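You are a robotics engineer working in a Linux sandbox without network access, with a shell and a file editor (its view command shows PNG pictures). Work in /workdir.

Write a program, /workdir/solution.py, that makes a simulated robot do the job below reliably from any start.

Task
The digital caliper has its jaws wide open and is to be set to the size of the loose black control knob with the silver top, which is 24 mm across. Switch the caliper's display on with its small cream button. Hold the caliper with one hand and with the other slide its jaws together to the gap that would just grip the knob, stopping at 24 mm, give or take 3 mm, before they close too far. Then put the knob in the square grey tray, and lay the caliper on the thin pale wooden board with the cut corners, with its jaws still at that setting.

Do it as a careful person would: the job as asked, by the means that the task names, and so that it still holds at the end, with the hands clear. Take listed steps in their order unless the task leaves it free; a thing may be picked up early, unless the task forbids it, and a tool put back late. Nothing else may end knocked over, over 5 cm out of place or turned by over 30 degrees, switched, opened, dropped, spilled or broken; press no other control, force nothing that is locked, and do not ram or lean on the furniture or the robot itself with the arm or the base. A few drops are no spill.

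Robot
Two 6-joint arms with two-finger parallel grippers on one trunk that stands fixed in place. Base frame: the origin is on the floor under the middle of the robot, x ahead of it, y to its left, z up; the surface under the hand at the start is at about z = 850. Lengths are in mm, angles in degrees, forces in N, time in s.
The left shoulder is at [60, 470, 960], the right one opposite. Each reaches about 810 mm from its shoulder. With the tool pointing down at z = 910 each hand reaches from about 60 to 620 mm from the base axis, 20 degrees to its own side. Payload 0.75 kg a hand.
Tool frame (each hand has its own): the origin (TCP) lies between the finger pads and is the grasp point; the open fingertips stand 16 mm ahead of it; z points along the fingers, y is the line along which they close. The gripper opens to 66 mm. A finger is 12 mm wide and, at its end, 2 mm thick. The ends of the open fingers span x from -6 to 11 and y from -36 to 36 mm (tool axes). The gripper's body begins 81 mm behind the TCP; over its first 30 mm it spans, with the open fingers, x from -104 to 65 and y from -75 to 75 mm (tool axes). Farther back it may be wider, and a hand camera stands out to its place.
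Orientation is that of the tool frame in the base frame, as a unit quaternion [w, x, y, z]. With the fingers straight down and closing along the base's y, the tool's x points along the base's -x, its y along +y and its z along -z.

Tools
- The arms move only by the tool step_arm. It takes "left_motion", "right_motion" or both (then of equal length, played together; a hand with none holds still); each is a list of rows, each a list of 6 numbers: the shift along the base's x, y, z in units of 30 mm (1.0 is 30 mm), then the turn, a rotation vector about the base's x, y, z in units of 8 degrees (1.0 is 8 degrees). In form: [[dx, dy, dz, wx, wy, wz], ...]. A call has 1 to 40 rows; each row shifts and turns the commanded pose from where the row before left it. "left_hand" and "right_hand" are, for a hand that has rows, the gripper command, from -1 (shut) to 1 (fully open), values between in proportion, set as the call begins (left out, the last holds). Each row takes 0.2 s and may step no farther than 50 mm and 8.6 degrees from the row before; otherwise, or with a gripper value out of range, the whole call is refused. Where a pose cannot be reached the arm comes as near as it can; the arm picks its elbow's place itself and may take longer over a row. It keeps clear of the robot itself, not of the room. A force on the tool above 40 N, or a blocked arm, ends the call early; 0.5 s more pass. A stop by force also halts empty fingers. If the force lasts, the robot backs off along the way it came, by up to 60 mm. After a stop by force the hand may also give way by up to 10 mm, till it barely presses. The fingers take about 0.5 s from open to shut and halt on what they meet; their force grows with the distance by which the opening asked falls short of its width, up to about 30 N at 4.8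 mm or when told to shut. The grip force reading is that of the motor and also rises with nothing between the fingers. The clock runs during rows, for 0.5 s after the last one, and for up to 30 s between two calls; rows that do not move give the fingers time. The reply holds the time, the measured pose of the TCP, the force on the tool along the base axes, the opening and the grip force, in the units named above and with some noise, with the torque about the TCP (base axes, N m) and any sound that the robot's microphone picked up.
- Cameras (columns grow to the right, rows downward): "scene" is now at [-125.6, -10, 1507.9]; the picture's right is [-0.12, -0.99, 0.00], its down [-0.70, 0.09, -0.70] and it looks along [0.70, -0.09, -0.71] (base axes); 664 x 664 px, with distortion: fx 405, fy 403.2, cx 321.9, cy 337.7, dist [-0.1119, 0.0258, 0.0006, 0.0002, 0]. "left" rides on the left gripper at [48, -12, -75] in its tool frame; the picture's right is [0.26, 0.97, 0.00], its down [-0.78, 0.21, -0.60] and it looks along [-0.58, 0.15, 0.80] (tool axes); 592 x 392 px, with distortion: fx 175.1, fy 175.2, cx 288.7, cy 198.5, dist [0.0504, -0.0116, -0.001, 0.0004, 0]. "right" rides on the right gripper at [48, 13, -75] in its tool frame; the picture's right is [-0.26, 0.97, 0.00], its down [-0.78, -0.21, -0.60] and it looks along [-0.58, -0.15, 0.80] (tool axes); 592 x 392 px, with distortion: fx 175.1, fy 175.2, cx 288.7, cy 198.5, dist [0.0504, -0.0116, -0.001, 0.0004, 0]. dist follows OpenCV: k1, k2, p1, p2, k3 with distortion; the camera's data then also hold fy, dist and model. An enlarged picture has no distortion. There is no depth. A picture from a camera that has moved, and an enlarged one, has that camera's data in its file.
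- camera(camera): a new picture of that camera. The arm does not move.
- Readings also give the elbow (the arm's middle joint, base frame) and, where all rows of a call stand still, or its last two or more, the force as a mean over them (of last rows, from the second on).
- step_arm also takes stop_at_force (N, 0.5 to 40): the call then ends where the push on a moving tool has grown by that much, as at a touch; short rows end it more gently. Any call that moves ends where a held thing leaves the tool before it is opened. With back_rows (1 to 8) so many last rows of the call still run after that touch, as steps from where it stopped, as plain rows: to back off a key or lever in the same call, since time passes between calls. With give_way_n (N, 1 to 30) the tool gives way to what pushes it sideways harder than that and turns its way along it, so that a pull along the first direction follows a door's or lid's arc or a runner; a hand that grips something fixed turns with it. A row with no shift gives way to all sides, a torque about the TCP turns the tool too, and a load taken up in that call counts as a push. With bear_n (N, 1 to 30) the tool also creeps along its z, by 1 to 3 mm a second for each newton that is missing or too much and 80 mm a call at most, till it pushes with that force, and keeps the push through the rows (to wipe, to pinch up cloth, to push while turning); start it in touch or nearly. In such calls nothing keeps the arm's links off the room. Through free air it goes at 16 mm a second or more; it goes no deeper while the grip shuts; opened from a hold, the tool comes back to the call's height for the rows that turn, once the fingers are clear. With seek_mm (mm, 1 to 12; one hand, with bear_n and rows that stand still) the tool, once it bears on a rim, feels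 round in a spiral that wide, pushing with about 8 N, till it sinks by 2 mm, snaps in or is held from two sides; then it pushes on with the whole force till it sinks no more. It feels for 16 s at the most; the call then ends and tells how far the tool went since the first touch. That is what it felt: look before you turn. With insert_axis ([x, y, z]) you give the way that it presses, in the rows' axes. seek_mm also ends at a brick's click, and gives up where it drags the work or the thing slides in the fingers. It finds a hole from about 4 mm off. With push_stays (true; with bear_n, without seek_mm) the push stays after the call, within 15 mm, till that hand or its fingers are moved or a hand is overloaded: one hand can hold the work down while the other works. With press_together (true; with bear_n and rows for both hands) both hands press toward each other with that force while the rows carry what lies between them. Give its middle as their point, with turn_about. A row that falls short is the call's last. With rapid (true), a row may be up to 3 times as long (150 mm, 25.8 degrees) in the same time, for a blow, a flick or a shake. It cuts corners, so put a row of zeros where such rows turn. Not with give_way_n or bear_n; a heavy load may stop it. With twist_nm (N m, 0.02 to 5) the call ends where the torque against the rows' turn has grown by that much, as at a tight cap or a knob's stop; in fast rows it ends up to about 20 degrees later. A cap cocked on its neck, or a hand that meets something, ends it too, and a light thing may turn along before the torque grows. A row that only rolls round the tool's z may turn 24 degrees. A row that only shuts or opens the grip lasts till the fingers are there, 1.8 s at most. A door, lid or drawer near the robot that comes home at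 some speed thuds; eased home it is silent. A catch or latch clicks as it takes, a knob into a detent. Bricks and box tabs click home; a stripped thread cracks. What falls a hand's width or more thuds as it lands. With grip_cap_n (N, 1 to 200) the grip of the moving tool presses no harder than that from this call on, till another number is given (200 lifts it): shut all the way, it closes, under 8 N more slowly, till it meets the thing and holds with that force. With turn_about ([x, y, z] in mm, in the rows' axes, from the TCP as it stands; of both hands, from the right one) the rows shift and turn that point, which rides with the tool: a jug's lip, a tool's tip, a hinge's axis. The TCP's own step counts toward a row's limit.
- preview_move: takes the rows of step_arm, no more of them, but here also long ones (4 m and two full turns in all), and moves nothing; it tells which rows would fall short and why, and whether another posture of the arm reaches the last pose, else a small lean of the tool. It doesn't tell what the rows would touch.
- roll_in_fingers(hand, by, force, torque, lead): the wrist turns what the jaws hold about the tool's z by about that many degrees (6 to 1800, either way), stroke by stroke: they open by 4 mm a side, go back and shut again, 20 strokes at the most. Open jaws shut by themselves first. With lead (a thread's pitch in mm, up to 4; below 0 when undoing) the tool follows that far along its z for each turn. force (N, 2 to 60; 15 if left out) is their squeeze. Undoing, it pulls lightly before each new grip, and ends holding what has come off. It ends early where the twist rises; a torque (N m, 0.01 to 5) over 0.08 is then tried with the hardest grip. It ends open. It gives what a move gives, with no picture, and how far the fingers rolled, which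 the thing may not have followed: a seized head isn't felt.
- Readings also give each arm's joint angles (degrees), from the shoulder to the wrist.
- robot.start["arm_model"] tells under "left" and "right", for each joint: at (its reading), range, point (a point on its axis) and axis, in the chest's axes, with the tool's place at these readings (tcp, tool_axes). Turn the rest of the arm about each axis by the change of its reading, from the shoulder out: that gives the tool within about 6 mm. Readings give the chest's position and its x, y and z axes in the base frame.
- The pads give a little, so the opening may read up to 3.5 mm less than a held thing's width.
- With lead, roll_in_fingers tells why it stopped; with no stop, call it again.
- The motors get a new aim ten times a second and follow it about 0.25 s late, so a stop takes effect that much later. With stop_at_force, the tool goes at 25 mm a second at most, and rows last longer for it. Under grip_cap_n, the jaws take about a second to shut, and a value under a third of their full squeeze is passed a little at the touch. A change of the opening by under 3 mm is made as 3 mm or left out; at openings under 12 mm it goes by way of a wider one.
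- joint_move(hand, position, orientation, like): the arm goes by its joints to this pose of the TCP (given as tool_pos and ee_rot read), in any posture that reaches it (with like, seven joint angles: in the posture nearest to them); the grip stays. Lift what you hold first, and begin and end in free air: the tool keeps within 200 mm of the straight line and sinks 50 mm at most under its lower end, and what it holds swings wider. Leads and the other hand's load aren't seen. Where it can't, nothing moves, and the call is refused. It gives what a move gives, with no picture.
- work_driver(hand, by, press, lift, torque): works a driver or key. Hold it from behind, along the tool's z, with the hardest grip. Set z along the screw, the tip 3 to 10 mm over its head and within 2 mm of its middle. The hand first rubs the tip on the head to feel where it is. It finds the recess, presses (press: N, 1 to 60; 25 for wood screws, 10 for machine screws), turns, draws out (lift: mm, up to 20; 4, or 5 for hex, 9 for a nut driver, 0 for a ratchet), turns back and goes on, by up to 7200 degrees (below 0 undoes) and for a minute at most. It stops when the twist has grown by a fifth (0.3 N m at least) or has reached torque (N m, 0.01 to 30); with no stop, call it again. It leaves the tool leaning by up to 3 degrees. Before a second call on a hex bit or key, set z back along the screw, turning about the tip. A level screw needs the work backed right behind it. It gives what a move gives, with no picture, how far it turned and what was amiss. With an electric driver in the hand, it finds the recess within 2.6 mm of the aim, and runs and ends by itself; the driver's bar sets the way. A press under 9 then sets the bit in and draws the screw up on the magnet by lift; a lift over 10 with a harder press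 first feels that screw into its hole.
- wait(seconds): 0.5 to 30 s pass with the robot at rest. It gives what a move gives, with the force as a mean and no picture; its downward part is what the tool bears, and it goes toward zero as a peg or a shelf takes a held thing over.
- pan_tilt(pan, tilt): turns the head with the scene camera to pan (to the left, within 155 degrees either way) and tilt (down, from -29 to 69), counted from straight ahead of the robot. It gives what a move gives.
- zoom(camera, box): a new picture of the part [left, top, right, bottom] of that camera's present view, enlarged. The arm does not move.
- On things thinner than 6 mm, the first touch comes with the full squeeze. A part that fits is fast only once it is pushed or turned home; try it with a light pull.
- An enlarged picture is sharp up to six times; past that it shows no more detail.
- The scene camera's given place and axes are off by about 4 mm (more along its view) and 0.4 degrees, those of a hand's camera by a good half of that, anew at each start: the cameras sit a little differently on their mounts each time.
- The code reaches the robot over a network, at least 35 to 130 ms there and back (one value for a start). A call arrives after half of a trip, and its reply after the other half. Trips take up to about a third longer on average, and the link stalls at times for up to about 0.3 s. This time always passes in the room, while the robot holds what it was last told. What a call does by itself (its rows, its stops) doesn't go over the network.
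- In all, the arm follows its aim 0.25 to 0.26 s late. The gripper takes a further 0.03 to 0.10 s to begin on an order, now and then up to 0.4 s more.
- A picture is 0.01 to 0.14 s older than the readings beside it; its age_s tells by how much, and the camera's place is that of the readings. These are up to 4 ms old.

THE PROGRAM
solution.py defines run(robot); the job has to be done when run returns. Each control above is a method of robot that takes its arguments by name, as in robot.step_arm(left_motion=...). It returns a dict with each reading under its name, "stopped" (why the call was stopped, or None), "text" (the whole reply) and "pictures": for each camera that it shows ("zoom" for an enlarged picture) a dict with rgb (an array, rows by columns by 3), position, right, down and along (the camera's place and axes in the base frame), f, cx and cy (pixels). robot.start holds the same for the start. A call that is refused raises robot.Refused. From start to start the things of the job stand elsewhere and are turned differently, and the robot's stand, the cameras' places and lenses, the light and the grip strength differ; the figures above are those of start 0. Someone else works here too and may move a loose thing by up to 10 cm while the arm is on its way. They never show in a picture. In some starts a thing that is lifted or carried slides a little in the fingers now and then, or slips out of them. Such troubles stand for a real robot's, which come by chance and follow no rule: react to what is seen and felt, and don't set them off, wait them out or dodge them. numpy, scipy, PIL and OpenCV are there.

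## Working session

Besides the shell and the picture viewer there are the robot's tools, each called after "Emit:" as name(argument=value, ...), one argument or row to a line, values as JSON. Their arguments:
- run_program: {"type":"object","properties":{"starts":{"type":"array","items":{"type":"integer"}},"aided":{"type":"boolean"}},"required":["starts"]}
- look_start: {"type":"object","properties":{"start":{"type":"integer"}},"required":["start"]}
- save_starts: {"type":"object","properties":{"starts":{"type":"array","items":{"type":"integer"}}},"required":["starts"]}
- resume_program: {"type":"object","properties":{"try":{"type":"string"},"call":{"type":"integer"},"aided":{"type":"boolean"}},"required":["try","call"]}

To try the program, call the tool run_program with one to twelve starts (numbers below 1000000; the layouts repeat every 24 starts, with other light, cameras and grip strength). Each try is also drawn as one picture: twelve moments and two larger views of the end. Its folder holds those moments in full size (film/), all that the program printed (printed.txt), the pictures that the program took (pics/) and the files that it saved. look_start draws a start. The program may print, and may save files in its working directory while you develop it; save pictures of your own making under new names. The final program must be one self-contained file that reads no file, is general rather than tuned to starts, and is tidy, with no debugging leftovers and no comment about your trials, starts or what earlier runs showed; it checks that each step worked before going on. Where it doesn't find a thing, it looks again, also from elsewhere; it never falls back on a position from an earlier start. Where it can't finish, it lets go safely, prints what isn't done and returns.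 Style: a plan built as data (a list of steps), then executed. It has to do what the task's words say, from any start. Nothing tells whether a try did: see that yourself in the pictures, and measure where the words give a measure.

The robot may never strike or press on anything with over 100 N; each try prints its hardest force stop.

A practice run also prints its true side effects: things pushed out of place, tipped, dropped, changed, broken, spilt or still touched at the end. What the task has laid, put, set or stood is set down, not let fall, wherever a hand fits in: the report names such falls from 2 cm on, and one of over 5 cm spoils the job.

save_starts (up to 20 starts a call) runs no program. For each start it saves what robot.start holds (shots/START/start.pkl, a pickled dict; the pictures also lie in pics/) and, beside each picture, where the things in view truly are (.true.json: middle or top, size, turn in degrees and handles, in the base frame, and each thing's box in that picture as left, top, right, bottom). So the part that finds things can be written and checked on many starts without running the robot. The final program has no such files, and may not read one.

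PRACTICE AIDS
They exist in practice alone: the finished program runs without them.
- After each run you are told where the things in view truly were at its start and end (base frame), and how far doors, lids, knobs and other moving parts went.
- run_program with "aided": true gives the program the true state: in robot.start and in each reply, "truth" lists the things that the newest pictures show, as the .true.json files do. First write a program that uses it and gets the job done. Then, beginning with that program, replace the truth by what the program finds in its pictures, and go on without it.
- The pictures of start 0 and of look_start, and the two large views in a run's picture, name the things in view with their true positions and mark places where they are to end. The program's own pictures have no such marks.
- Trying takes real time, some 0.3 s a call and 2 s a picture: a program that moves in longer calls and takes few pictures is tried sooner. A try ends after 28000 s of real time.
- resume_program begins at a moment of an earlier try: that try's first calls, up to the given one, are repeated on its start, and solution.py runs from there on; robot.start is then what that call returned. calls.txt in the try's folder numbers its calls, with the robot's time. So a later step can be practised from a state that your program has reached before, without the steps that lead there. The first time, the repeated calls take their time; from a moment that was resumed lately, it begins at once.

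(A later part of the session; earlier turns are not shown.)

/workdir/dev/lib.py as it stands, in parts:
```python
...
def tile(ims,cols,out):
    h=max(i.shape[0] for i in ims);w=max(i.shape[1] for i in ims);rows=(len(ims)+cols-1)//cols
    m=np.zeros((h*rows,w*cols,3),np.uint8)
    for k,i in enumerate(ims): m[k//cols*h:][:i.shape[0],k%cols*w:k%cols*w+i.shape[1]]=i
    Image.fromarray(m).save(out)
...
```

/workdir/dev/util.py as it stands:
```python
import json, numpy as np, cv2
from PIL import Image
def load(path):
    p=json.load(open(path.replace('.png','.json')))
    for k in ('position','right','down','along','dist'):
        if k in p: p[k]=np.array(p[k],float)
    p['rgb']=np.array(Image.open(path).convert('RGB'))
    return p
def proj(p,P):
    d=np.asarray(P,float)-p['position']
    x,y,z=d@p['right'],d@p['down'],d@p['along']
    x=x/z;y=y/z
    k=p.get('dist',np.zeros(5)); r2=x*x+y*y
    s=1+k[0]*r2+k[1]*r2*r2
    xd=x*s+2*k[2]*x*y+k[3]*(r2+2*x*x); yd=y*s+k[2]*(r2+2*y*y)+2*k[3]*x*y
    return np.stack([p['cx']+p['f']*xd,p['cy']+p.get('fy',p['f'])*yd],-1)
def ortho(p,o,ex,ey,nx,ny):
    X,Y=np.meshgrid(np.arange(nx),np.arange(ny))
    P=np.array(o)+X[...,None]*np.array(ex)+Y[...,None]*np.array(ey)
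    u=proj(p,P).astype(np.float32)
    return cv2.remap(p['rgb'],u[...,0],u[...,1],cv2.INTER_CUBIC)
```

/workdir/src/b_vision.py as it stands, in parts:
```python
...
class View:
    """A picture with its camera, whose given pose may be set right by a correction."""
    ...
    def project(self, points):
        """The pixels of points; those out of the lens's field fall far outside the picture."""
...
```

Emit:
run_program(
  starts=[1044,1045,1046,1047,1048,1049,1050,1051,1052,1053,1054,1055],
)

```text
start 1044: the program ran to its end; ended at 268 s after 151 calls; force stops 0; side effects: none; picture: runs/029_start1044/film.png
truly, at the start (base frame, mm): digital caliper middle [347.0, -24.0, 853.0], turned -90.0 degrees; caliper slider middle [359.0, -20.0, 857.0], slid to 70.0 (shut 0.0, open 149.0); spare control knob middle [448.0, 84.0, 857.0], turned 71.0 degrees; grey tray top [453.0, 207.0, 854.0], turned 92.0 degrees; maple cover blank middle [356.0, -300.0, 854.0], turned 1.0 degrees; grey tray middle [453.0, 207.0, 862.0], turned 92.0 degrees; soldering jig middle [540.0, 20.0, 864.0], turned -75.0 degrees; pot nut spanner middle [480.0, 325.0, 851.0], turned -88.0 degrees; white guitar pick middle [528.0, 295.0, 851.0], turned -86.0 degrees; orange guitar pick middle [528.0, 335.0, 851.0], turned -122.0 degrees
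truly, at the end (base frame, mm): caliper power button middle [372.0, -279.0, 872.0], slid to -0.0 (shut 0.0, open 1.0); digital caliper middle [338.0, -312.0, 861.0], turned -133.0 degrees; caliper slider middle [380.0, -283.0, 864.0], slid to 24.6 (shut 0.0, open 149.0); spare control knob middle [451.0, 206.0, 861.0], turned 67.0 degrees; grey tray top [453.0, 207.0, 854.0], turned 92.0 degrees; maple cover blank middle [356.0, -300.0, 854.0], turned 1.0 degrees; spare guitar neck middle [505.0, -453.0, 863.0], turned -90.0 degrees; pot nut spanner middle [480.0, 325.0, 851.0], turned -88.0 degrees; brass wire brush middle [532.0, 519.0, 862.0], turned -98.0 degrees; orange guitar pick middle [528.0, 335.0, 851.0], turned -122.0 degrees; kitchen scale tare button middle [594.0, -425.0, 869.0], slid to -0.0 (shut 0.0, open 2.0); white guitar pick middle [528.0, 295.0, 851.0], turned -86.0 degrees; long fret stone middle [575.0, -535.0, 856.0], turned -86.0 degrees; grey tray middle [453.0, 207.0, 862.0], turned 92.0 degrees; yoghurt cup middle [584.0, 594.0, 877.0], turned -160.0 degrees; green screwdriver middle [568.0, -695.0, 858.0], turned -85.0 degrees
truly, parts that move: caliper slider slides from 0 (shut) to 149 (open) mm: 70 at the start, 24.5 to 72.4 on the way, 24.6 at the end; kitchen scale tare button slides from 0 (shut) to 2 (open) mm: -0 at the start, -0 to -0 on the way, -0 at the end; caliper power button slides from 0 (shut) to 1 (open) mm: -0 at the start, -0 to 1 on the way, -0 at the end; amplifier volume knob turns from 0 (shut) to 300 (open) degrees: 0 at the start, 0 to 0 on the way, 0 at the end; filter pointer knob turns from 0 (shut) to 150 (open) degrees: 135 at the start, 135 to 135 on the way, 135 at the end
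Next: switch the caliper's display on.
Next: slide the jaws to the knob's size.
Next: put the knob in the tray.
Next: lay the caliper on the board.
The job is done.

start 1045: the program ran to its end; ended at 274 s after 150 calls; force stops 0; side effects: none; picture: runs/029_start1045/film.png
truly, at the start (base frame, mm): digital caliper middle [347.0, -24.0, 853.0], turned -90.0 degrees; caliper slider middle [359.0, -20.0, 857.0], slid to 70.0 (shut 0.0, open 149.0); spare control knob middle [449.0, 93.0, 857.0], turned 58.0 degrees; grey tray top [461.0, 195.0, 854.0], turned -100.0 degrees; maple cover blank middle [311.0, -246.0, 854.0], turned 154.0 degrees; grey tray middle [461.0, 195.0, 862.0], turned -100.0 degrees; soldering jig middle [540.0, 20.0, 864.0], turned -75.0 degrees; pot nut spanner middle [480.0, 325.0, 851.0], turned -88.0 degrees; white guitar pick middle [528.0, 295.0, 851.0], turned -86.0 degrees; orange guitar pick middle [528.0, 335.0, 851.0], turned -122.0 degrees
truly, at the end (base frame, mm): caliper power button middle [290.0, -216.0, 872.0], slid to -0.0 (shut 0.0, open 1.0); digital caliper middle [314.0, -257.0, 861.0], turned -56.0 degrees; caliper slider middle [295.0, -210.0, 864.0], slid to 24.2 (shut 0.0, open 149.0); spare control knob middle [459.0, 194.0, 861.0], turned 53.0 degrees; grey tray top [461.0, 195.0, 854.0], turned -100.0 degrees; maple cover blank middle [311.0, -245.0, 854.0], turned 154.0 degrees; spare guitar neck middle [505.0, -453.0, 863.0], turned -90.0 degrees; pot nut spanner middle [480.0, 325.0, 851.0], turned -88.0 degrees; brass wire brush middle [532.0, 519.0, 862.0], turned -98.0 degrees; orange guitar pick middle [528.0, 335.0, 851.0], turned -122.0 degrees; kitchen scale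 tare button middle [594.0, -425.0, 869.0], slid to -0.0 (shut 0.0, open 2.0); long fret stone middle [575.0, -535.0, 856.0], turned -86.0 degrees; white guitar pick middle [528.0, 295.0, 851.0], turned -86.0 degrees; grey tray middle [461.0, 195.0, 862.0], turned -100.0 degrees; yoghurt cup middle [584.0, 594.0, 877.0], turned -160.0 degrees; green screwdriver middle [568.0, -695.0, 858.0], turned -85.0 degrees
truly, parts that move: caliper slider slides from 0 (shut) to 149 (open) mm: 70 at the start, 24.2 to 70.6 on the way, 24.2 at the end; filter pointer knob turns from 0 (shut) to 150 (open) degrees: 135 at the start, 135 to 135 on the way, 135 at the end; bass tone knob turns from 0 (shut) to 300 (open) degrees: 250 at the start, 250 to 250 on the way, 250 at the end; kitchen scale tare button slides from 0 (shut) to 2 (open) mm: -0 at the start, -0 to -0 on the way, -0 at the end; caliper power button slides from 0 (shut) to 1 (open) mm: -0 at the start, -0 to 1 on the way, -0 at the end; amplifier volume knob turns from 0 (shut) to 300 (open) degrees: 0 at the start, 0 to 0 on the way, 0 at the end
Next: switch the caliper's display on.
Next: slide the jaws to the knob's size.
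Next: put the knob in the tray.
Next: lay the caliper on the board.
The job is done.

start 1046: the program ran to its end; ended at 350 s after 194 calls; force stops 0; side effects: none; picture: runs/029_start1046/film.png
truly, at the start (base frame, mm): digital caliper middle [389.0, -23.0, 853.0], turned -118.0 degrees; caliper slider middle [400.0, -25.0, 857.0], slid to 70.0 (shut 0.0, open 149.0); spare control knob middle [504.0, 108.0, 857.0], turned -160.0 degrees; grey tray top [587.0, 148.0, 854.0], turned -88.0 degrees; maple cover blank middle [347.0, -282.0, 854.0], turned -149.0 degrees; grey tray middle [587.0, 148.0, 862.0], turned -88.0 degrees; soldering jig middle [590.0, 20.0, 864.0], turned -75.0 degrees; pot nut spanner middle [530.0, 325.0, 851.0], turned -88.0 degrees; white guitar pick middle [578.0, 295.0, 851.0], turned -85.0 degrees
truly, at the end (base frame, mm): caliper power button middle [360.0, -262.0, 872.0], slid to -0.0 (shut 0.0, open 1.0); digital caliper middle [326.0, -296.0, 861.0], turned -133.0 degrees; caliper slider middle [368.0, -267.0, 864.0], slid to 23.6 (shut 0.0, open 149.0); spare control knob middle [589.0, 149.0, 861.0], turned -160.0 degrees; grey tray top [587.0, 148.0, 854.0], turned -88.0 degrees; maple cover blank middle [347.0, -282.0, 854.0], turned -149.0 degrees; spare guitar neck middle [555.0, -453.0, 863.0], turned -90.0 degrees; pot nut spanner middle [530.0, 325.0, 851.0], turned -88.0 degrees; brass wire brush middle [582.0, 519.0, 862.0], turned -97.0 degrees; orange guitar pick middle [578.0, 335.0, 851.0], turned -121.0 degrees; white guitar pick middle [578.0, 295.0, 851.0], turned -85.0 degrees; kitchen scale tare button middle [644.0, -425.0, 869.0], slid to -0.0 (shut 0.0, open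 2.0); long fret stone middle [625.0, -535.0, 856.0], turned -86.0 degrees; plastic template middle [358.0, 660.0, 731.0], turned -90.0 degrees; yoghurt cup middle [634.0, 595.0, 877.0], turned -160.0 degrees; green screwdriver middle [618.0, -695.0, 858.0], turned -85.0 degrees
truly, parts that move: caliper slider slides from 0 (shut) to 149 (open) mm: 70 at the start, 23.6 to 71.3 on the way, 23.6 at the end; filter pointer knob turns from 0 (shut) to 150 (open) degrees: 135 at the start, 135 to 135 on the way, 135 at the end; kitchen scale tare button slides from 0 (shut) to 2 (open) mm: -0 at the start, -0 to -0 on the way, -0 at the end; caliper power button slides from 0 (shut) to 1 (open) mm: -0 at the start, -0 to 1 on the way, -0 at the end; amplifier volume knob turns from 0 (shut) to 300 (open) degrees: 0 at the start, 0 to 0 on the way, 0 at the end
Next: switch the caliper's display on.
Next: slide the jaws to the knob's size.
Next: slide the jaws to the knob's size.
Next: put the knob in the tray.
Next: lay the caliper on the board.
The job is done.

start 1047: the program ran to its end; ended at 473 s after 281 calls; force stops 0; side effects: none; picture: runs/029_start1047/film.png
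truly, at the start (base frame, mm): digital caliper middle [382.0, -91.0, 853.0], turned -81.0 degrees; caliper slider middle [393.0, -86.0, 857.0], slid to 70.0 (shut 0.0, open 149.0); spare control knob middle [496.0, 59.0, 857.0], turned -169.0 degrees; grey tray top [600.0, 111.0, 854.0], turned -66.0 degrees; maple cover blank middle [375.0, -341.0, 854.0], turned -39.0 degrees; soldering jig middle [590.0, -30.0, 864.0], turned -75.0 degrees; pot nut spanner middle [530.0, 275.0, 851.0], turned -88.0 degrees; grey tray middle [600.0, 111.0, 862.0], turned -66.0 degrees; white guitar pick middle [578.0, 245.0, 851.0], turned -85.0 degrees; orange guitar pick middle [578.0, 285.0, 851.0], turned -121.0 degrees
truly, at the end (base frame, mm): caliper power button middle [362.0, -309.0, 872.0], slid to -0.0 (shut 0.0, open 1.0); digital caliper middle [376.0, -354.0, 861.0], turned -70.0 degrees; caliper slider middle [369.0, -304.0, 864.0], slid to 24.9 (shut 0.0, open 149.0); spare control knob middle [630.0, 93.0, 861.0], turned -129.0 degrees; grey tray top [602.0, 109.0, 854.0], turned -66.0 degrees; maple cover blank middle [375.0, -340.0, 854.0], turned -39.0 degrees; spare guitar neck middle [555.0, -503.0, 863.0], turned -90.0 degrees; brass wire brush middle [582.0, 469.0, 862.0], turned -97.0 degrees; pot nut spanner middle [530.0, 275.0, 851.0], turned -88.0 degrees; plastic template middle [358.0, 610.0, 731.0], turned -90.0 degrees; orange guitar pick middle [578.0, 285.0, 851.0], turned -121.0 degrees; kitchen scale tare button middle [644.0, -475.0, 869.0], slid to -0.0 (shut 0.0, open 2.0); yoghurt cup middle [634.0, 545.0, 877.0], turned -160.0 degrees; white guitar pick middle [578.0, 245.0, 851.0], turned -85.0 degrees; long fret stone middle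 [625.0, -585.0, 856.0], turned -86.0 degrees; filter pointer knob middle [618.0, 625.0, 894.0], turned to 135.0 degrees (shut 0.0, open 150.0)
truly, parts that move: caliper slider slides from 0 (shut) to 149 (open) mm: 70 at the start, 24.9 to 73.1 on the way, 24.9 at the end; filter pointer knob turns from 0 (shut) to 150 (open) degrees: 135 at the start, 135 to 135 on the way, 135 at the end; bass tone knob turns from 0 (shut) to 300 (open) degrees: 250 at the start, 250 to 250 on the way, 250 at the end; kitchen scale tare button slides from 0 (shut) to 2 (open) mm: -0 at the start, -0 to -0 on the way, -0 at the end; caliper power button slides from 0 (shut) to 1 (open) mm: -0 at the start, -0 to 1 on the way, -0 at the end; amplifier volume knob turns from 0 (shut) to 300 (open) degrees: 0 at the start, 0 to 0 on the way, 0 at the end; amplifier power switch turns from -22 (shut) to 22 (open) degrees: -22 at the start, -22 to -22 on the way, -22 at the end
Next: switch the caliper's display on.
Next: slide the jaws to the knob's size.
Next: put the knob in the tray.
Next: stand the knob up if it has toppled.
Beginning again: the left hand missed its grip.
Next: stand the knob up if it has toppled.
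Beginning again: no hand can bring the knob within reach.
Next: stand the knob up if it has toppled.
Beginning again: no hand can bring the knob within reach.
Next: stand the knob up if it has toppled.
Beginning again: no hand can bring the knob within reach.
Next: stand the knob up if it has toppled.
Beginning again: no hand can bring the knob within reach.
Next: stand the knob up if it has toppled.
Beginning again: no hand can bring the knob within reach.
Next: stand the knob up if it has toppled.
Beginning again: no hand can bring the knob within reach.
Next: stand the knob up if it has toppled.
Beginning again: no hand can bring the knob within reach.
Next: lay the caliper on the board.
Not done: stand the knob up if it has toppled.

start 1048: the program ran to its end; ended at 296 s after 152 calls; force stops 0; side effects: none; picture: runs/029_start1048/film.png
truly, at the start (base frame, mm): digital caliper middle [351.0, -69.0, 853.0], turned -71.0 degrees; caliper slider middle [360.0, -62.0, 857.0], slid to 70.0 (shut 0.0, open 149.0); spare control knob middle [464.0, 51.0, 857.0], turned -120.0 degrees; grey tray top [499.0, 138.0, 854.0], turned -8.0 degrees; maple cover blank middle [279.0, -294.0, 854.0], turned 44.0 degrees; grey tray middle [499.0, 138.0, 862.0], turned -8.0 degrees; soldering jig middle [540.0, -30.0, 864.0], turned -75.0 degrees; pot nut spanner middle [480.0, 275.0, 851.0], turned -88.0 degrees; white guitar pick middle [528.0, 245.0, 851.0], turned -86.0 degrees; orange guitar pick middle [528.0, 285.0, 851.0], turned -122.0 degrees; steel bridge plate middle [645.0, -40.0, 857.0], turned -98.0 degrees
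truly, at the end (base frame, mm): caliper power button middle [290.0, -270.0, 872.0], slid to -0.0 (shut 0.0, open 1.0); digital caliper middle [264.0, -310.0, 861.0], turned -120.0 degrees; caliper slider middle [299.0, -273.0, 864.0], slid to 24.0 (shut 0.0, open 149.0); spare control knob middle [501.0, 137.0, 861.0], turned -116.0 degrees; grey tray top [499.0, 138.0, 854.0], turned -8.0 degrees; maple cover blank middle [279.0, -294.0, 854.0], turned 44.0 degrees; spare guitar neck middle [505.0, -501.0, 863.0], turned -91.0 degrees; brass wire brush middle [532.0, 469.0, 862.0], turned -98.0 degrees; pot nut spanner middle [480.0, 275.0, 851.0], turned -88.0 degrees; kitchen scale tare button middle [594.0, -475.0, 869.0], slid to -0.0 (shut 0.0, open 2.0); orange guitar pick middle [528.0, 285.0, 851.0], turned -122.0 degrees; yoghurt cup middle [584.0, 544.0, 877.0], turned -160.0 degrees; long fret stone middle [575.0, -585.0, 856.0], turned -86.0 degrees; white guitar pick middle [528.0, 245.0, 851.0], turned -86.0 degrees; plastic template middle [309.0, 610.0, 731.0], turned -90.0 degrees; green screwdriver middle [568.0, -745.0, 858.0], turned -85.0 degrees
truly, parts that move: caliper slider slides from 0 (shut) to 149 (open) mm: 70 at the start, 24 to 70 on the way, 24 at the end; caliper power button slides from 0 (shut) to 1 (open) mm: -0 at the start, -0 to 1 on the way, -0 at the end; kitchen scale tare button slides from 0 (shut) to 2 (open) mm: -0 at the start, -0 to -0 on the way, -0 at the end; amplifier volume knob turns from 0 (shut) to 300 (open) degrees: 0 at the start, 0 to 0 on the way, 0 at the end
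Next: switch the caliper's display on.
Beginning again: the caliper is not where it was.
Next: switch the caliper's display on.
Next: slide the jaws to the knob's size.
Next: put the knob in the tray.
Next: lay the caliper on the board.
The job is done.

start 1049: the program ran to its end; ended at 280 s after 152 calls; force stops 0; side effects: none; picture: runs/029_start1049/film.png
truly, at the start (base frame, mm): digital caliper middle [348.0, -24.0, 853.0], turned -90.0 degrees; caliper slider middle [359.0, -20.0, 857.0], slid to 70.0 (shut 0.0, open 149.0); spare control knob middle [446.0, 84.0, 857.0], turned -53.0 degrees; grey tray top [461.0, 188.0, 854.0], turned -124.0 degrees; maple cover blank middle [348.0, -283.0, 854.0], turned -7.0 degrees; grey tray middle [461.0, 188.0, 862.0], turned -124.0 degrees; soldering jig middle [540.0, 20.0, 864.0], turned -75.0 degrees; pot nut spanner middle [480.0, 325.0, 851.0], turned -88.0 degrees; white guitar pick middle [528.0, 295.0, 851.0], turned -85.0 degrees; orange guitar pick middle [528.0, 335.0, 851.0], turned -121.0 degrees
truly, at the end (base frame, mm): caliper power button middle [320.0, -249.0, 872.0], slid to -0.0 (shut 0.0, open 1.0); digital caliper middle [346.0, -288.0, 861.0], turned -53.0 degrees; caliper slider middle [326.0, -242.0, 864.0], slid to 25.0 (shut 0.0, open 149.0); spare control knob middle [461.0, 184.0, 861.0], turned -59.0 degrees; grey tray top [461.0, 188.0, 854.0], turned -124.0 degrees; maple cover blank middle [348.0, -283.0, 854.0], turned -7.0 degrees; spare guitar neck middle [505.0, -453.0, 863.0], turned -90.0 degrees; pot nut spanner middle [480.0, 325.0, 851.0], turned -88.0 degrees; brass wire brush middle [532.0, 519.0, 862.0], turned -97.0 degrees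; orange guitar pick middle [528.0, 335.0, 851.0], turned -121.0 degrees; white guitar pick middle [528.0, 295.0, 851.0], turned -85.0 degrees; kitchen scale tare button middle [594.0, -425.0, 869.0], slid to -0.0 (shut 0.0, open 2.0); long fret stone middle [575.0, -535.0, 856.0], turned -86.0 degrees; grey tray middle [461.0, 188.0, 862.0], turned -124.0 degrees; yoghurt cup middle [584.0, 595.0, 877.0], turned -160.0 degrees; filter pointer knob middle [568.0, 675.0, 894.0], turned to 135.0 degrees (shut 0.0, open 150.0)
truly, parts that move: caliper slider slides from 0 (shut) to 149 (open) mm: 70 at the start, 24.6 to 72.8 on the way, 25 at the end; kitchen scale tare button slides from 0 (shut) to 2 (open) mm: -0 at the start, -0 to -0 on the way, -0 at the end; filter pointer knob turns from 0 (shut) to 150 (open) degrees: 135 at the start, 135 to 135 on the way, 135 at the end; caliper power button slides from 0 (shut) to 1 (open) mm: -0 at the start, -0 to 1 on the way, -0 at the end; amplifier volume knob turns from 0 (shut) to 300 (open) degrees: 0 at the start, 0 to 0 on the way, 0 at the end
Next: switch the caliper's display on.
Next: slide the jaws to the knob's size.
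Next: put the knob in the tray.
Next: lay the caliper on the board.
The job is done.

start 1050: the program ran to its end; ended at 278 s after 150 calls; force stops 0; side effects: none; picture: runs/029_start1050/film.png
truly, at the start (base frame, mm): digital caliper middle [347.0, -24.0, 853.0], turned -90.0 degrees; caliper slider middle [359.0, -20.0, 857.0], slid to 70.0 (shut 0.0, open 149.0); spare control knob middle [447.0, 81.0, 857.0], turned -137.0 degrees; grey tray top [536.0, 200.0, 854.0], turned -13.0 degrees; maple cover blank middle [317.0, -255.0, 854.0], turned -107.0 degrees; grey tray middle [536.0, 200.0, 862.0], turned -13.0 degrees; soldering jig middle [540.0, 20.0, 864.0], turned -75.0 degrees; pot nut spanner middle [480.0, 325.0, 851.0], turned -88.0 degrees; white guitar pick middle [528.0, 295.0, 851.0], turned -86.0 degrees; orange guitar pick middle [528.0, 335.0, 851.0], turned -122.0 degrees
truly, at the end (base frame, mm): caliper power button middle [331.0, -217.0, 872.0], slid to -0.0 (shut 0.0, open 1.0); digital caliper middle [314.0, -263.0, 861.0], turned -107.0 degrees; caliper slider middle [340.0, -218.0, 864.0], slid to 22.4 (shut 0.0, open 149.0); spare control knob middle [543.0, 194.0, 861.0], turned -137.0 degrees; grey tray top [537.0, 200.0, 854.0], turned -13.0 degrees; maple cover blank middle [317.0, -255.0, 854.0], turned -107.0 degrees; spare guitar neck middle [505.0, -453.0, 863.0], turned -90.0 degrees; pot nut spanner middle [480.0, 325.0, 851.0], turned -88.0 degrees; brass wire brush middle [532.0, 519.0, 862.0], turned -98.0 degrees; orange guitar pick middle [528.0, 335.0, 851.0], turned -122.0 degrees; kitchen scale tare button middle [594.0, -425.0, 869.0], slid to -0.0 (shut 0.0, open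 2.0); long fret stone middle [575.0, -535.0, 856.0], turned -86.0 degrees; white guitar pick middle [528.0, 295.0, 851.0], turned -86.0 degrees; yoghurt cup middle [584.0, 594.0, 877.0], turned -160.0 degrees; green screwdriver middle [568.0, -695.0, 858.0], turned -85.0 degrees; plastic template middle [309.0, 660.0, 731.0], turned -90.0 degrees
truly, parts that move: caliper slider slides from 0 (shut) to 149 (open) mm: 70 at the start, 22.4 to 72.6 on the way, 22.4 at the end; filter pointer knob turns from 0 (shut) to 150 (open) degrees: 135 at the start, 135 to 135 on the way, 135 at the end; bass tone knob turns from 0 (shut) to 300 (open) degrees: 250 at the start, 250 to 250 on the way, 250 at the end; kitchen scale tare button slides from 0 (shut) to 2 (open) mm: -0 at the start, -0 to -0 on the way, -0 at the end; caliper power button slides from 0 (shut) to 1 (open) mm: -0 at the start, -0 to 1 on the way, -0 at the end; amplifier volume knob turns from 0 (shut) to 300 (open) degrees: 0 at the start, 0 to 0 on the way, 0 at the end
Next: switch the caliper's display on.
Next: slide the jaws to the knob's size.
Next: put the knob in the tray.
Next: lay the caliper on the board.
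The job is done.

start 1051: the program ran to its end; ended at 258 s after 143 calls; force stops 0; side effects: none; picture: runs/029_start1051/film.png
truly, at the start (base frame, mm): digital caliper middle [349.0, -66.0, 853.0], turned -90.0 degrees; caliper slider middle [360.0, -63.0, 857.0], slid to 70.0 (shut 0.0, open 149.0); spare control knob middle [462.0, 40.0, 857.0], turned 68.0 degrees; grey tray top [519.0, 138.0, 854.0], turned 178.0 degrees; maple cover blank middle [360.0, -320.0, 854.0], turned 37.0 degrees; grey tray middle [519.0, 138.0, 862.0], turned 178.0 degrees; soldering jig middle [540.0, -30.0, 864.0], turned -75.0 degrees; pot nut spanner middle [480.0, 275.0, 851.0], turned -88.0 degrees; white guitar pick middle [528.0, 245.0, 851.0], turned -85.0 degrees; orange guitar pick middle [528.0, 285.0, 851.0], turned -121.0 degrees; spare guitar neck middle [505.0, -503.0, 863.0], turned -90.0 degrees; kitchen scale tare button middle [594.0, -475.0, 869.0], slid to -0.0 (shut 0.0, open 2.0); steel bridge plate middle [645.0, -40.0, 857.0], turned -98.0 degrees; kitchen scale middle [680.0, -420.0, 859.0], turned -90.0 degrees
truly, at the end (base frame, mm): caliper power button middle [372.0, -291.0, 872.0], slid to -0.0 (shut 0.0, open 1.0); digital caliper middle [352.0, -333.0, 861.0], turned -113.0 degrees; caliper slider middle [381.0, -292.0, 864.0], slid to 25.1 (shut 0.0, open 149.0); spare control knob middle [517.0, 133.0, 861.0], turned 72.0 degrees; grey tray top [519.0, 138.0, 854.0], turned 178.0 degrees; maple cover blank middle [360.0, -320.0, 854.0], turned 37.0 degrees; spare guitar neck middle [505.0, -503.0, 863.0], turned -90.0 degrees; brass wire brush middle [532.0, 469.0, 862.0], turned -97.0 degrees;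 pot nut spanner middle [480.0, 275.0, 851.0], turned -88.0 degrees; kitchen scale tare button middle [594.0, -475.0, 869.0], slid to -0.0 (shut 0.0, open 2.0); orange guitar pick middle [528.0, 285.0, 851.0], turned -121.0 degrees; yoghurt cup middle [584.0, 545.0, 877.0], turned -160.0 degrees; long fret stone middle [575.0, -585.0, 856.0], turned -86.0 degrees; plastic template middle [308.0, 610.0, 731.0], turned -90.0 degrees; white guitar pick middle [528.0, 245.0, 851.0], turned -85.0 degrees; green screwdriver middle [568.0, -745.0, 858.0], turned -85.0 degrees
truly, parts that move: caliper slider slides from 0 (shut) to 149 (open) mm: 70 at the start, 24.7 to 74.8 on the way, 25.1 at the end; kitchen scale tare button slides from 0 (shut) to 2 (open) mm: -0 at the start, -0 to -0 on the way, -0 at the end; caliper power button slides from 0 (shut) to 1 (open) mm: -0 at the start, -0 to 1 on the way, -0 at the end; amplifier volume knob turns from 0 (shut) to 300 (open) degrees: 0 at the start, 0 to 0 on the way, 0 at the end; filter pointer knob turns from 0 (shut) to 150 (open) degrees: 135 at the start, 135 to 135 on the way, 135 at the end
Next: switch the caliper's display on.
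Next: slide the jaws to the knob's size.
Next: put the knob in the tray.
Next: lay the caliper on the board.
The job is done.

start 1052: the program ran to its end; ended at 267 s after 149 calls; force stops 0; side effects: none; picture: runs/029_start1052/film.png
truly, at the start (base frame, mm): digital caliper middle [335.0, -57.0, 853.0], turned -97.0 degrees; caliper slider middle [346.0, -55.0, 857.0], slid to 70.0 (shut 0.0, open 149.0); spare control knob middle [454.0, 42.0, 857.0], turned -36.0 degrees; grey tray top [502.0, 145.0, 854.0], turned -83.0 degrees; maple cover blank middle [297.0, -299.0, 854.0], turned -11.0 degrees; grey tray middle [502.0, 145.0, 862.0], turned -83.0 degrees; soldering jig middle [540.0, -30.0, 864.0], turned -75.0 degrees; pot nut spanner middle [480.0, 275.0, 851.0], turned -88.0 degrees; white guitar pick middle [528.0, 245.0, 851.0], turned -86.0 degrees; orange guitar pick middle [528.0, 285.0, 851.0], turned -122.0 degrees
truly, at the end (base frame, mm): caliper power button middle [270.0, -266.0, 872.0], slid to -0.0 (shut 0.0, open 1.0); digital caliper middle [296.0, -306.0, 861.0], turned -54.0 degrees; caliper slider middle [275.0, -259.0, 864.0], slid to 23.5 (shut 0.0, open 149.0); spare control knob middle [506.0, 143.0, 861.0], turned -35.0 degrees; grey tray top [502.0, 145.0, 854.0], turned -83.0 degrees; maple cover blank middle [297.0, -299.0, 854.0], turned -11.0 degrees; spare guitar neck middle [505.0, -503.0, 863.0], turned -90.0 degrees; brass wire brush middle [532.0, 469.0, 862.0], turned -98.0 degrees; pot nut spanner middle [480.0, 275.0, 851.0], turned -88.0 degrees; kitchen scale tare button middle [594.0, -475.0, 869.0], slid to -0.0 (shut 0.0, open 2.0); orange guitar pick middle [528.0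, 285.0, 851.0], turned -122.0 degrees; yoghurt cup middle [584.0, 544.0, 877.0], turned -160.0 degrees; long fret stone middle [575.0, -585.0, 856.0], turned -86.0 degrees; plastic template middle [309.0, 610.0, 731.0], turned -90.0 degrees; white guitar pick middle [528.0, 245.0, 851.0], turned -86.0 degrees; white plastic strip middle [278.0, 686.0, 730.0], turned -90.0 degrees
truly, parts that move: caliper slider slides from 0 (shut) to 149 (open) mm: 70 at the start, 23.5 to 73 on the way, 23.5 at the end; filter pointer knob turns from 0 (shut) to 150 (open) degrees: 135 at the start, 135 to 135 on the way, 135 at the end; bass tone knob turns from 0 (shut) to 300 (open) degrees: 250 at the start, 250 to 250 on the way, 250 at the end; caliper power button slides from 0 (shut) to 1 (open) mm: -0 at the start, -0 to 1 on the way, -0 at the end; bass boost knob turns from 0 (shut) to 300 (open) degrees: 20 at the start, 20 to 20 on the way, 20 at the end; amplifier volume knob turns from 0 (shut) to 300 (open) degrees: 0 at the start, 0 to 0 on the way, 0 at the end; kitchen scale tare button slides from 0 (shut) to 2 (open) mm: -0 at the start, -0 to -0 on the way, -0 at the end
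Next: switch the caliper's display on.
Next: slide the jaws to the knob's size.
Next: put the knob in the tray.
Next: lay the caliper on the board.
The job is done.

start 1053: the program ran to its end; ended at 271 s after 150 calls; force stops 0; side effects: none; picture: runs/029_start1053/film.png
truly, at the start (base frame, mm): digital caliper middle [370.0, -2.0, 853.0], turned -89.0 degrees; caliper slider middle [381.0, 2.0, 857.0], slid to 70.0 (shut 0.0, open 149.0); spare control knob middle [453.0, 81.0, 857.0], turned -89.0 degrees; grey tray top [544.0, 184.0, 854.0], turned 113.0 degrees; maple cover blank middle [392.0, -247.0, 854.0], turned -100.0 degrees; soldering jig middle [540.0, 20.0, 864.0], turned -75.0 degrees; grey tray middle [544.0, 184.0, 862.0], turned 113.0 degrees; pot nut spanner middle [480.0, 325.0, 851.0], turned -88.0 degrees; white guitar pick middle [528.0, 295.0, 851.0], turned -85.0 degrees; orange guitar pick middle [528.0, 335.0, 851.0], turned -121.0 degrees
truly, at the end (base frame, mm): caliper power button middle [392.0, -208.0, 872.0], slid to -0.0 (shut 0.0, open 1.0); digital caliper middle [382.0, -254.0, 861.0], turned -100.0 degrees; caliper slider middle [401.0, -207.0, 864.0], slid to 24.1 (shut 0.0, open 149.0); spare control knob middle [542.0, 181.0, 861.0], turned -85.0 degrees; grey tray top [544.0, 184.0, 854.0], turned 113.0 degrees; maple cover blank middle [392.0, -247.0, 854.0], turned -100.0 degrees; spare guitar neck middle [505.0, -453.0, 863.0], turned -90.0 degrees; pot nut spanner middle [480.0, 325.0, 851.0], turned -88.0 degrees; brass wire brush middle [532.0, 519.0, 862.0], turned -97.0 degrees; orange guitar pick middle [528.0, 335.0, 851.0], turned -121.0 degrees; white guitar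 pick middle [528.0, 295.0, 851.0], turned -85.0 degrees; kitchen scale tare button middle [594.0, -425.0, 869.0], slid to -0.0 (shut 0.0, open 2.0); long fret stone middle [575.0, -535.0, 856.0], turned -86.0 degrees; yoghurt cup middle [584.0, 595.0, 877.0], turned -160.0 degrees; green screwdriver middle [568.0, -695.0, 858.0], turned -85.0 degrees; plastic template middle [308.0, 660.0, 731.0], turned -90.0 degrees
truly, parts that move: caliper slider slides from 0 (shut) to 149 (open) mm: 70 at the start, 24.1 to 72.2 on the way, 24.1 at the end; caliper power button slides from 0 (shut) to 1 (open) mm: -0 at the start, -0 to 1 on the way, -0 at the end; amplifier volume knob turns from 0 (shut) to 300 (open) degrees: 0 at the start, 0 to 0 on the way, 0 at the end; kitchen scale tare button slides from 0 (shut) to 2 (open) mm: -0 at the start, -0 to -0 on the way, -0 at the end; filter pointer knob turns from 0 (shut) to 150 (open) degrees: 135 at the start, 135 to 135 on the way, 135 at the end
Next: switch the caliper's display on.
Next: slide the jaws to the knob's size.
Next: put the knob in the tray.
Next: lay the caliper on the board.
The job is done.

start 1054: the program ran to its end; ended at 291 s after 160 calls; force stops 0; side effects: none; picture: runs/029_start1054/film.png
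truly, at the start (base frame, mm): digital caliper middle [372.0, -17.0, 853.0], turned -87.0 degrees; caliper slider middle [383.0, -13.0, 857.0], slid to 70.0 (shut 0.0, open 149.0); spare control knob middle [450.0, 89.0, 857.0], turned 122.0 degrees; grey tray top [511.0, 200.0, 854.0], turned 172.0 degrees; maple cover blank middle [292.0, -272.0, 854.0], turned 24.0 degrees; grey tray middle [511.0, 200.0, 862.0], turned 172.0 degrees; soldering jig middle [540.0, 20.0, 864.0], turned -75.0 degrees; pot nut spanner middle [480.0, 325.0, 851.0], turned -88.0 degrees; white guitar pick middle [528.0, 295.0, 851.0], turned -85.0 degrees; spare guitar neck middle [505.0, -453.0, 863.0], turned -90.0 degrees; orange guitar pick middle [528.0, 335.0, 851.0], turned -121.0 degrees; kitchen scale tare button middle [594.0, -425.0, 869.0], slid to -0.0 (shut 0.0, open 2.0)
truly, at the end (base frame, mm): caliper power button middle [318.0, -254.0, 872.0], slid to -0.0 (shut 0.0, open 1.0); digital caliper middle [288.0, -292.0, 861.0], turned -126.0 degrees; caliper slider middle [326.0, -258.0, 864.0], slid to 23.2 (shut 0.0, open 149.0); spare control knob middle [511.0, 200.0, 861.0], turned 123.0 degrees; grey tray top [511.0, 200.0, 854.0], turned 172.0 degrees; maple cover blank middle [297.0, -275.0, 854.0], turned 24.0 degrees; spare guitar neck middle [505.0, -453.0, 863.0], turned -90.0 degrees; pot nut spanner middle [480.0, 325.0, 851.0], turned -88.0 degrees; brass wire brush middle [532.0, 519.0, 862.0], turned -97.0 degrees; kitchen scale tare button middle [594.0, -425.0, 869.0], slid to -0.0 (shut 0.0, open 2.0); long fret stone middle [575.0, -535.0, 856.0], turned -86.0 degrees; orange guitar pick middle [528.0, 335.0, 851.0], turned -121.0 degrees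; white guitar pick middle [528.0, 295.0, 851.0], turned -85.0 degrees; green screwdriver middle [568.0, -695.0, 858.0], turned -85.0 degrees; yoghurt cup middle [584.0, 595.0, 877.0], turned -160.0 degrees; grey tray middle [511.0, 200.0, 862.0], turned 172.0 degrees
truly, parts that move: caliper slider slides from 0 (shut) to 149 (open) mm: 70 at the start, 23.2 to 71.6 on the way, 23.2 at the end; kitchen scale tare button slides from 0 (shut) to 2 (open) mm: -0 at the start, -0 to -0 on the way, -0 at the end; bass tone knob turns from 0 (shut) to 300 (open) degrees: 250 at the start, 250 to 250 on the way, 250 at the end; caliper power button slides from 0 (shut) to 1 (open) mm: -0 at the start, -0 to 1 on the way, -0 at the end; amplifier volume knob turns from 0 (shut) to 300 (open) degrees: 0 at the start, 0 to 0 on the way, 0 at the end
Next: switch the caliper's display on.
Next: slide the jaws to the knob's size.
Next: put the knob in the tray.
Beginning again: the knob is not where it was.
Next: put the knob in the tray.
Next: lay the caliper on the board.
The job is done.

start 1055: the program ran to its end; ended at 276 s after 159 calls; force stops 0; side effects: none; picture: runs/029_start1055/film.png
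truly, at the start (base frame, mm): digital caliper middle [348.0, -24.0, 853.0], turned -90.0 degrees; caliper slider middle [359.0, -20.0, 857.0], slid to 70.0 (shut 0.0, open 149.0); spare control knob middle [450.0, 100.0, 857.0], turned -90.0 degrees; grey tray top [484.0, 187.0, 854.0], turned 174.0 degrees; maple cover blank middle [312.0, -350.0, 854.0], turned -148.0 degrees; grey tray middle [484.0, 187.0, 862.0], turned 174.0 degrees; soldering jig middle [540.0, 20.0, 864.0], turned -75.0 degrees; pot nut spanner middle [480.0, 325.0, 851.0], turned -88.0 degrees; white guitar pick middle [528.0, 295.0, 851.0], turned -85.0 degrees; orange guitar pick middle [528.0, 335.0, 851.0], turned -121.0 degrees
truly, at the end (base frame, mm): caliper power button middle [332.0, -332.0, 872.0], slid to -0.0 (shut 0.0, open 1.0); digital caliper middle [297.0, -366.0, 861.0], turned -133.0 degrees; caliper slider middle [340.0, -337.0, 864.0], slid to 23.3 (shut 0.0, open 149.0); spare control knob middle [479.0, 186.0, 861.0], turned -87.0 degrees; grey tray top [484.0, 187.0, 854.0], turned 174.0 degrees; maple cover blank middle [312.0, -349.0, 854.0], turned -148.0 degrees; spare guitar neck middle [505.0, -453.0, 863.0], turned -90.0 degrees; pot nut spanner middle [480.0, 325.0, 851.0], turned -88.0 degrees; brass wire brush middle [532.0, 519.0, 862.0], turned -97.0 degrees; orange guitar pick middle [528.0, 335.0, 851.0], turned -121.0 degrees; kitchen scale tare button middle [594.0, -425.0, 869.0], slid to -0.0 (shut 0.0, open 2.0); long fret stone middle [575.0, -535.0, 856.0], turned -86.0 degrees; white guitar pick middle [528.0, 295.0, 851.0], turned -85.0 degrees; yoghurt cup middle [584.0, 595.0, 877.0], turned -160.0 degrees; green screwdriver middle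 [568.0, -695.0, 858.0], turned -85.0 degrees; grey tray middle [484.0, 187.0, 862.0], turned 174.0 degrees
truly, parts that move: caliper slider slides from 0 (shut) to 149 (open) mm: 70 at the start, 23.3 to 72.8 on the way, 23.3 at the end; filter pointer knob turns from 0 (shut) to 150 (open) degrees: 135 at the start, 135 to 135 on the way, 135 at the end; bass tone knob turns from 0 (shut) to 300 (open) degrees: 250 at the start, 250 to 250 on the way, 250 at the end; caliper power button slides from 0 (shut) to 1 (open) mm: -0 at the start, -0 to 1 on the way, -0 at the end; amplifier volume knob turns from 0 (shut) to 300 (open) degrees: 0 at the start, 0 to 0 on the way, 0 at the end; kitchen scale tare button slides from 0 (shut) to 2 (open) mm: -0 at the start, -0 to -0 on the way, -0 at the end
Next: switch the caliper's display on.
Next: slide the jaws to the knob's size.
Next: put the knob in the tray.
Next: lay the caliper on the board.
The job is done.
```

View /workdir/runs/029_start1047/film.png

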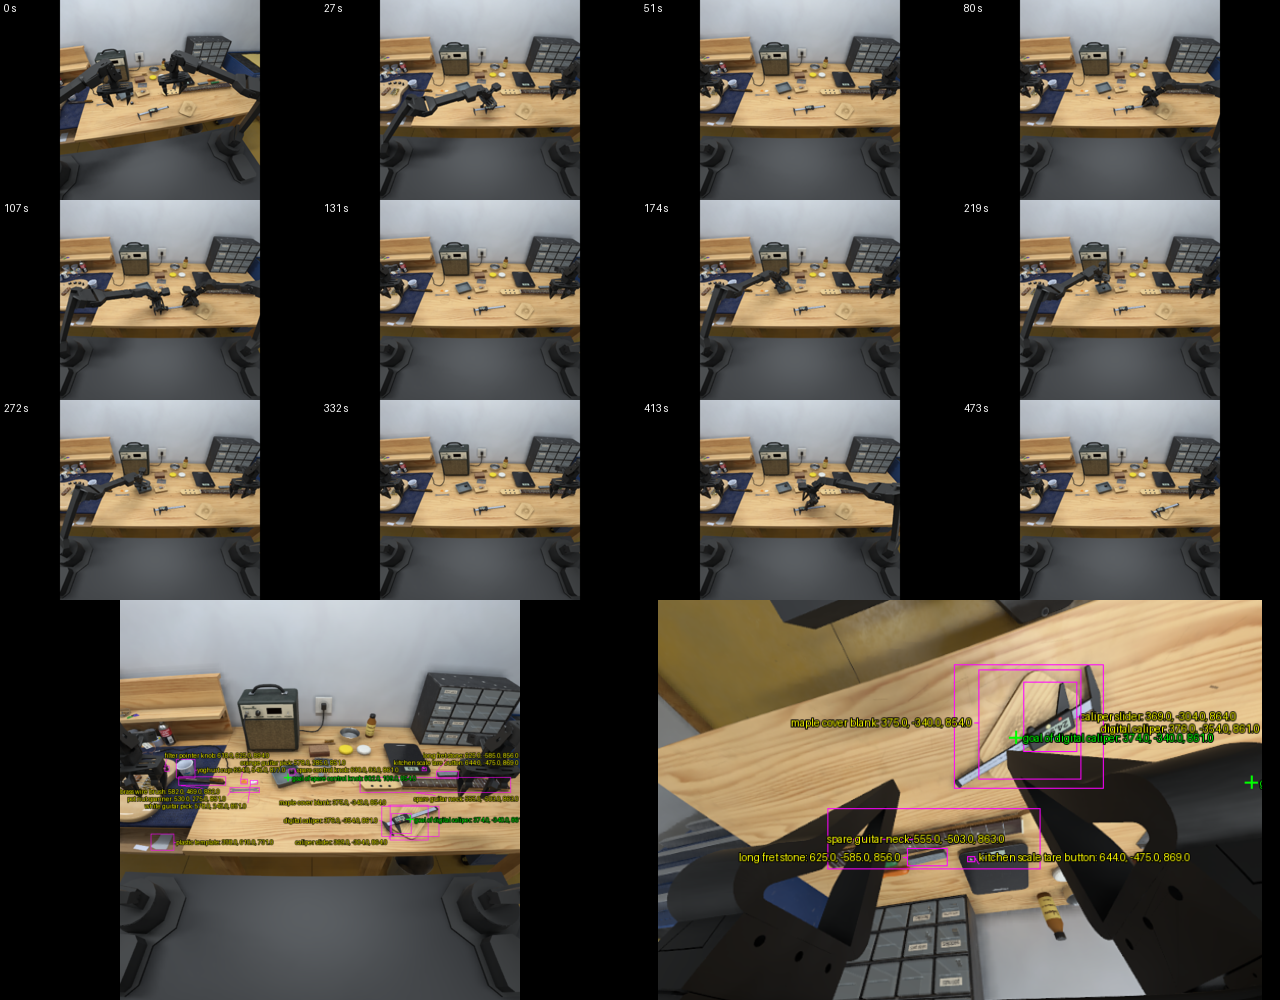

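```bash
cd /workdir; cp solution.py /tmp/solution_029.py; ls runs/029_start1047; ls runs/029_start1047/pics | grep png | sort -n | tr '\n' ' '; sed -n 78,160p runs/029_start1047/calls.txt | tr '\n' ';'
```

```text
calls.txt
film
film.png
pics
printed.txt
solution.py
000_left.png 000_right.png 000_scene.png 005_scene.png 006_zoom.png 010_left.png 014_left.png 032_scene.png 033_zoom.png 037_right.png 041_right.png 056_left.png 060_left.png 071_left.png 073_left.png 075_left.png 089_scene.png 090_zoom.png 091_zoom.png 093_zoom.png 097_left.png 100_left.png 109_left.png 133_scene.png 134_zoom.png 135_zoom.png 136_zoom.png 137_zoom.png 138_zoom.png 139_zoom.png 140_zoom.png 141_zoom.png 145_left.png 201_scene.png 202_zoom.png 203_zoom.png 204_zoom.png 205_zoom.png 206_zoom.png 207_zoom.png 208_zoom.png 209_zoom.png 210_scene.png 211_zoom.png 212_zoom.png 213_zoom.png 214_zoom.png 215_zoom.png 216_zoom.png 217_zoom.png 218_zoom.png 219_scene.png 220_zoom.png 221_zoom.png 222_zoom.png 223_zoom.png 224_zoom.png 225_zoom.png 226_zoom.png 227_zoom.png 228_scene.png 229_zoom.png 230_zoom.png 231_zoom.png 232_zoom.png 233_zoom.png 234_zoom.png 235_zoom.png 236_zoom.png 237_scene.png 238_zoom.png 239_zoom.png 240_zoom.png 241_zoom.png 242_zoom.png 243_zoom.png 244_zoom.png 245_zoom.png 246_scene.png 247_zoom.png 248_zoom.png 249_zoom.png 250_zoom.png 251_zoom.png 252_zoom.png 253_zoom.png 254_zoom.png 255_scene.png 256_zoom.png 257_zoom.png 258_zoom.png 259_zoom.png 260_zoom.png 261_zoom.png 262_zoom.png 263_zoom.png 264_scene.png 265_zoom.png 266_zoom.png 267_zoom.png 268_zoom.png 269_zoom.png 270_zoom.png 271_zoom.png 272_zoom.png 276_right.png 279_right.png 306_scene.png 307_zoom.png 308_zoom.png 309_zoom.png 310_zoom.png 311_zoom.png 312_zoom.png 313_zoom.png 314_zoom.png 78 148.1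 s step_arm;79 149.9 s step_arm;80 150.0 s camera;81 152.4 s step_arm;82 153.6 s step_arm;83 154.8 s step_arm;84 155.8 s step_arm;85 157.8 s step_arm;86 160.2 s step_arm;87 162.7 s step_arm;88 162.8 s camera;89 164.8 s step_arm;90 166.0 s step_arm;91 167.2 s step_arm;92 168.4 s step_arm;93 169.6 s step_arm;94 170.8 s step_arm;95 172.0 s step_arm;96 173.3 s step_arm;97 174.5 s step_arm;98 175.7 s step_arm;99 176.9 s step_arm;100 178.1 s step_arm;101 179.3 s step_arm;102 180.7 s step_arm;103 181.9 s step_arm;104 183.5 s step_arm;105 185.9 s step_arm;106 187.7 s step_arm;107 192.2 s step_arm;108 194.0 s step_arm;109 194.1 s camera;110 198.8 s zoom;111 200.9 s zoom;112 201.2 s zoom;113 201.3 s zoom;114 201.6 s zoom;115 201.8 s zoom;116 202.6 s zoom;117 208.3 s zoom;118 216.6 s step_arm;119 218.2 s step_arm;120 218.3 s camera;121 219.3 s step_arm;122 221.7 s step_arm;123 223.0 s step_arm;124 224.2 s step_arm;125 225.3 s step_arm;126 226.6 s step_arm;127 227.8 s step_arm;128 229.0 s step_arm;129 230.2 s step_arm;130 231.4 s step_arm;131 232.7 s step_arm;132 233.9 s step_arm;133 235.1 s step_arm;134 236.3 s step_arm;135 237.5 s step_arm;136 238.7 s step_arm;137 239.9 s step_arm;138 241.1 s step_arm;139 242.3 s step_arm;140 243.5 s step_arm;141 244.8 s step_arm;142 245.9 s step_arm;143 247.2 s step_arm;144 248.4 s step_arm;145 249.6 s step_arm;146 250.8 s step_arm;147 252.0 s step_arm;148 253.2 s step_arm;149 254.4 s step_arm;150 255.6 s step_arm;151 256.9 s step_arm;152 258.2 s step_arm;153 259.4 s step_arm;154 260.6 s step_arm;155 261.8 s step_arm;156 263.0 s step_arm;157 264.2 s step_arm;158 265.4 s step_arm;159 267.2 s step_arm;160 268.6 s step_arm;
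```

```bash
cd /workdir; cat > /tmp/v.py <<'E'
import sys; sys.path.insert(0,'/workdir/dev')
from lib import *
d='runs/029_start1047/pics/'
ims=[np.array(Image.open(d+f+'.png').convert('RGB')) for f in ['097_left','100_left','109_left','145_left']]
for f,p in (('135_zoom',(600,111,860)),('140_zoom',(600,111,860)),('203_zoom',(600,111,860)),('308_zoom',(600,111,860))):
    v=View(load(d+f+'.png'),'scene'); c=v.project(p).astype(int)
    im=np.pad(v.rgb.astype(np.uint8),((200,200),(200,200),(0,0)))[c[1]+200-98:c[1]+200+98,c[0]+200-148:c[0]+200+148]
    ims.append(cv2.resize(im,None,fx=2,fy=2,interpolation=cv2.INTER_CUBIC))
tile(ims,3,'/tmp/v.png')
E
python3 /tmp/v.py
```

```text
(no output)
```

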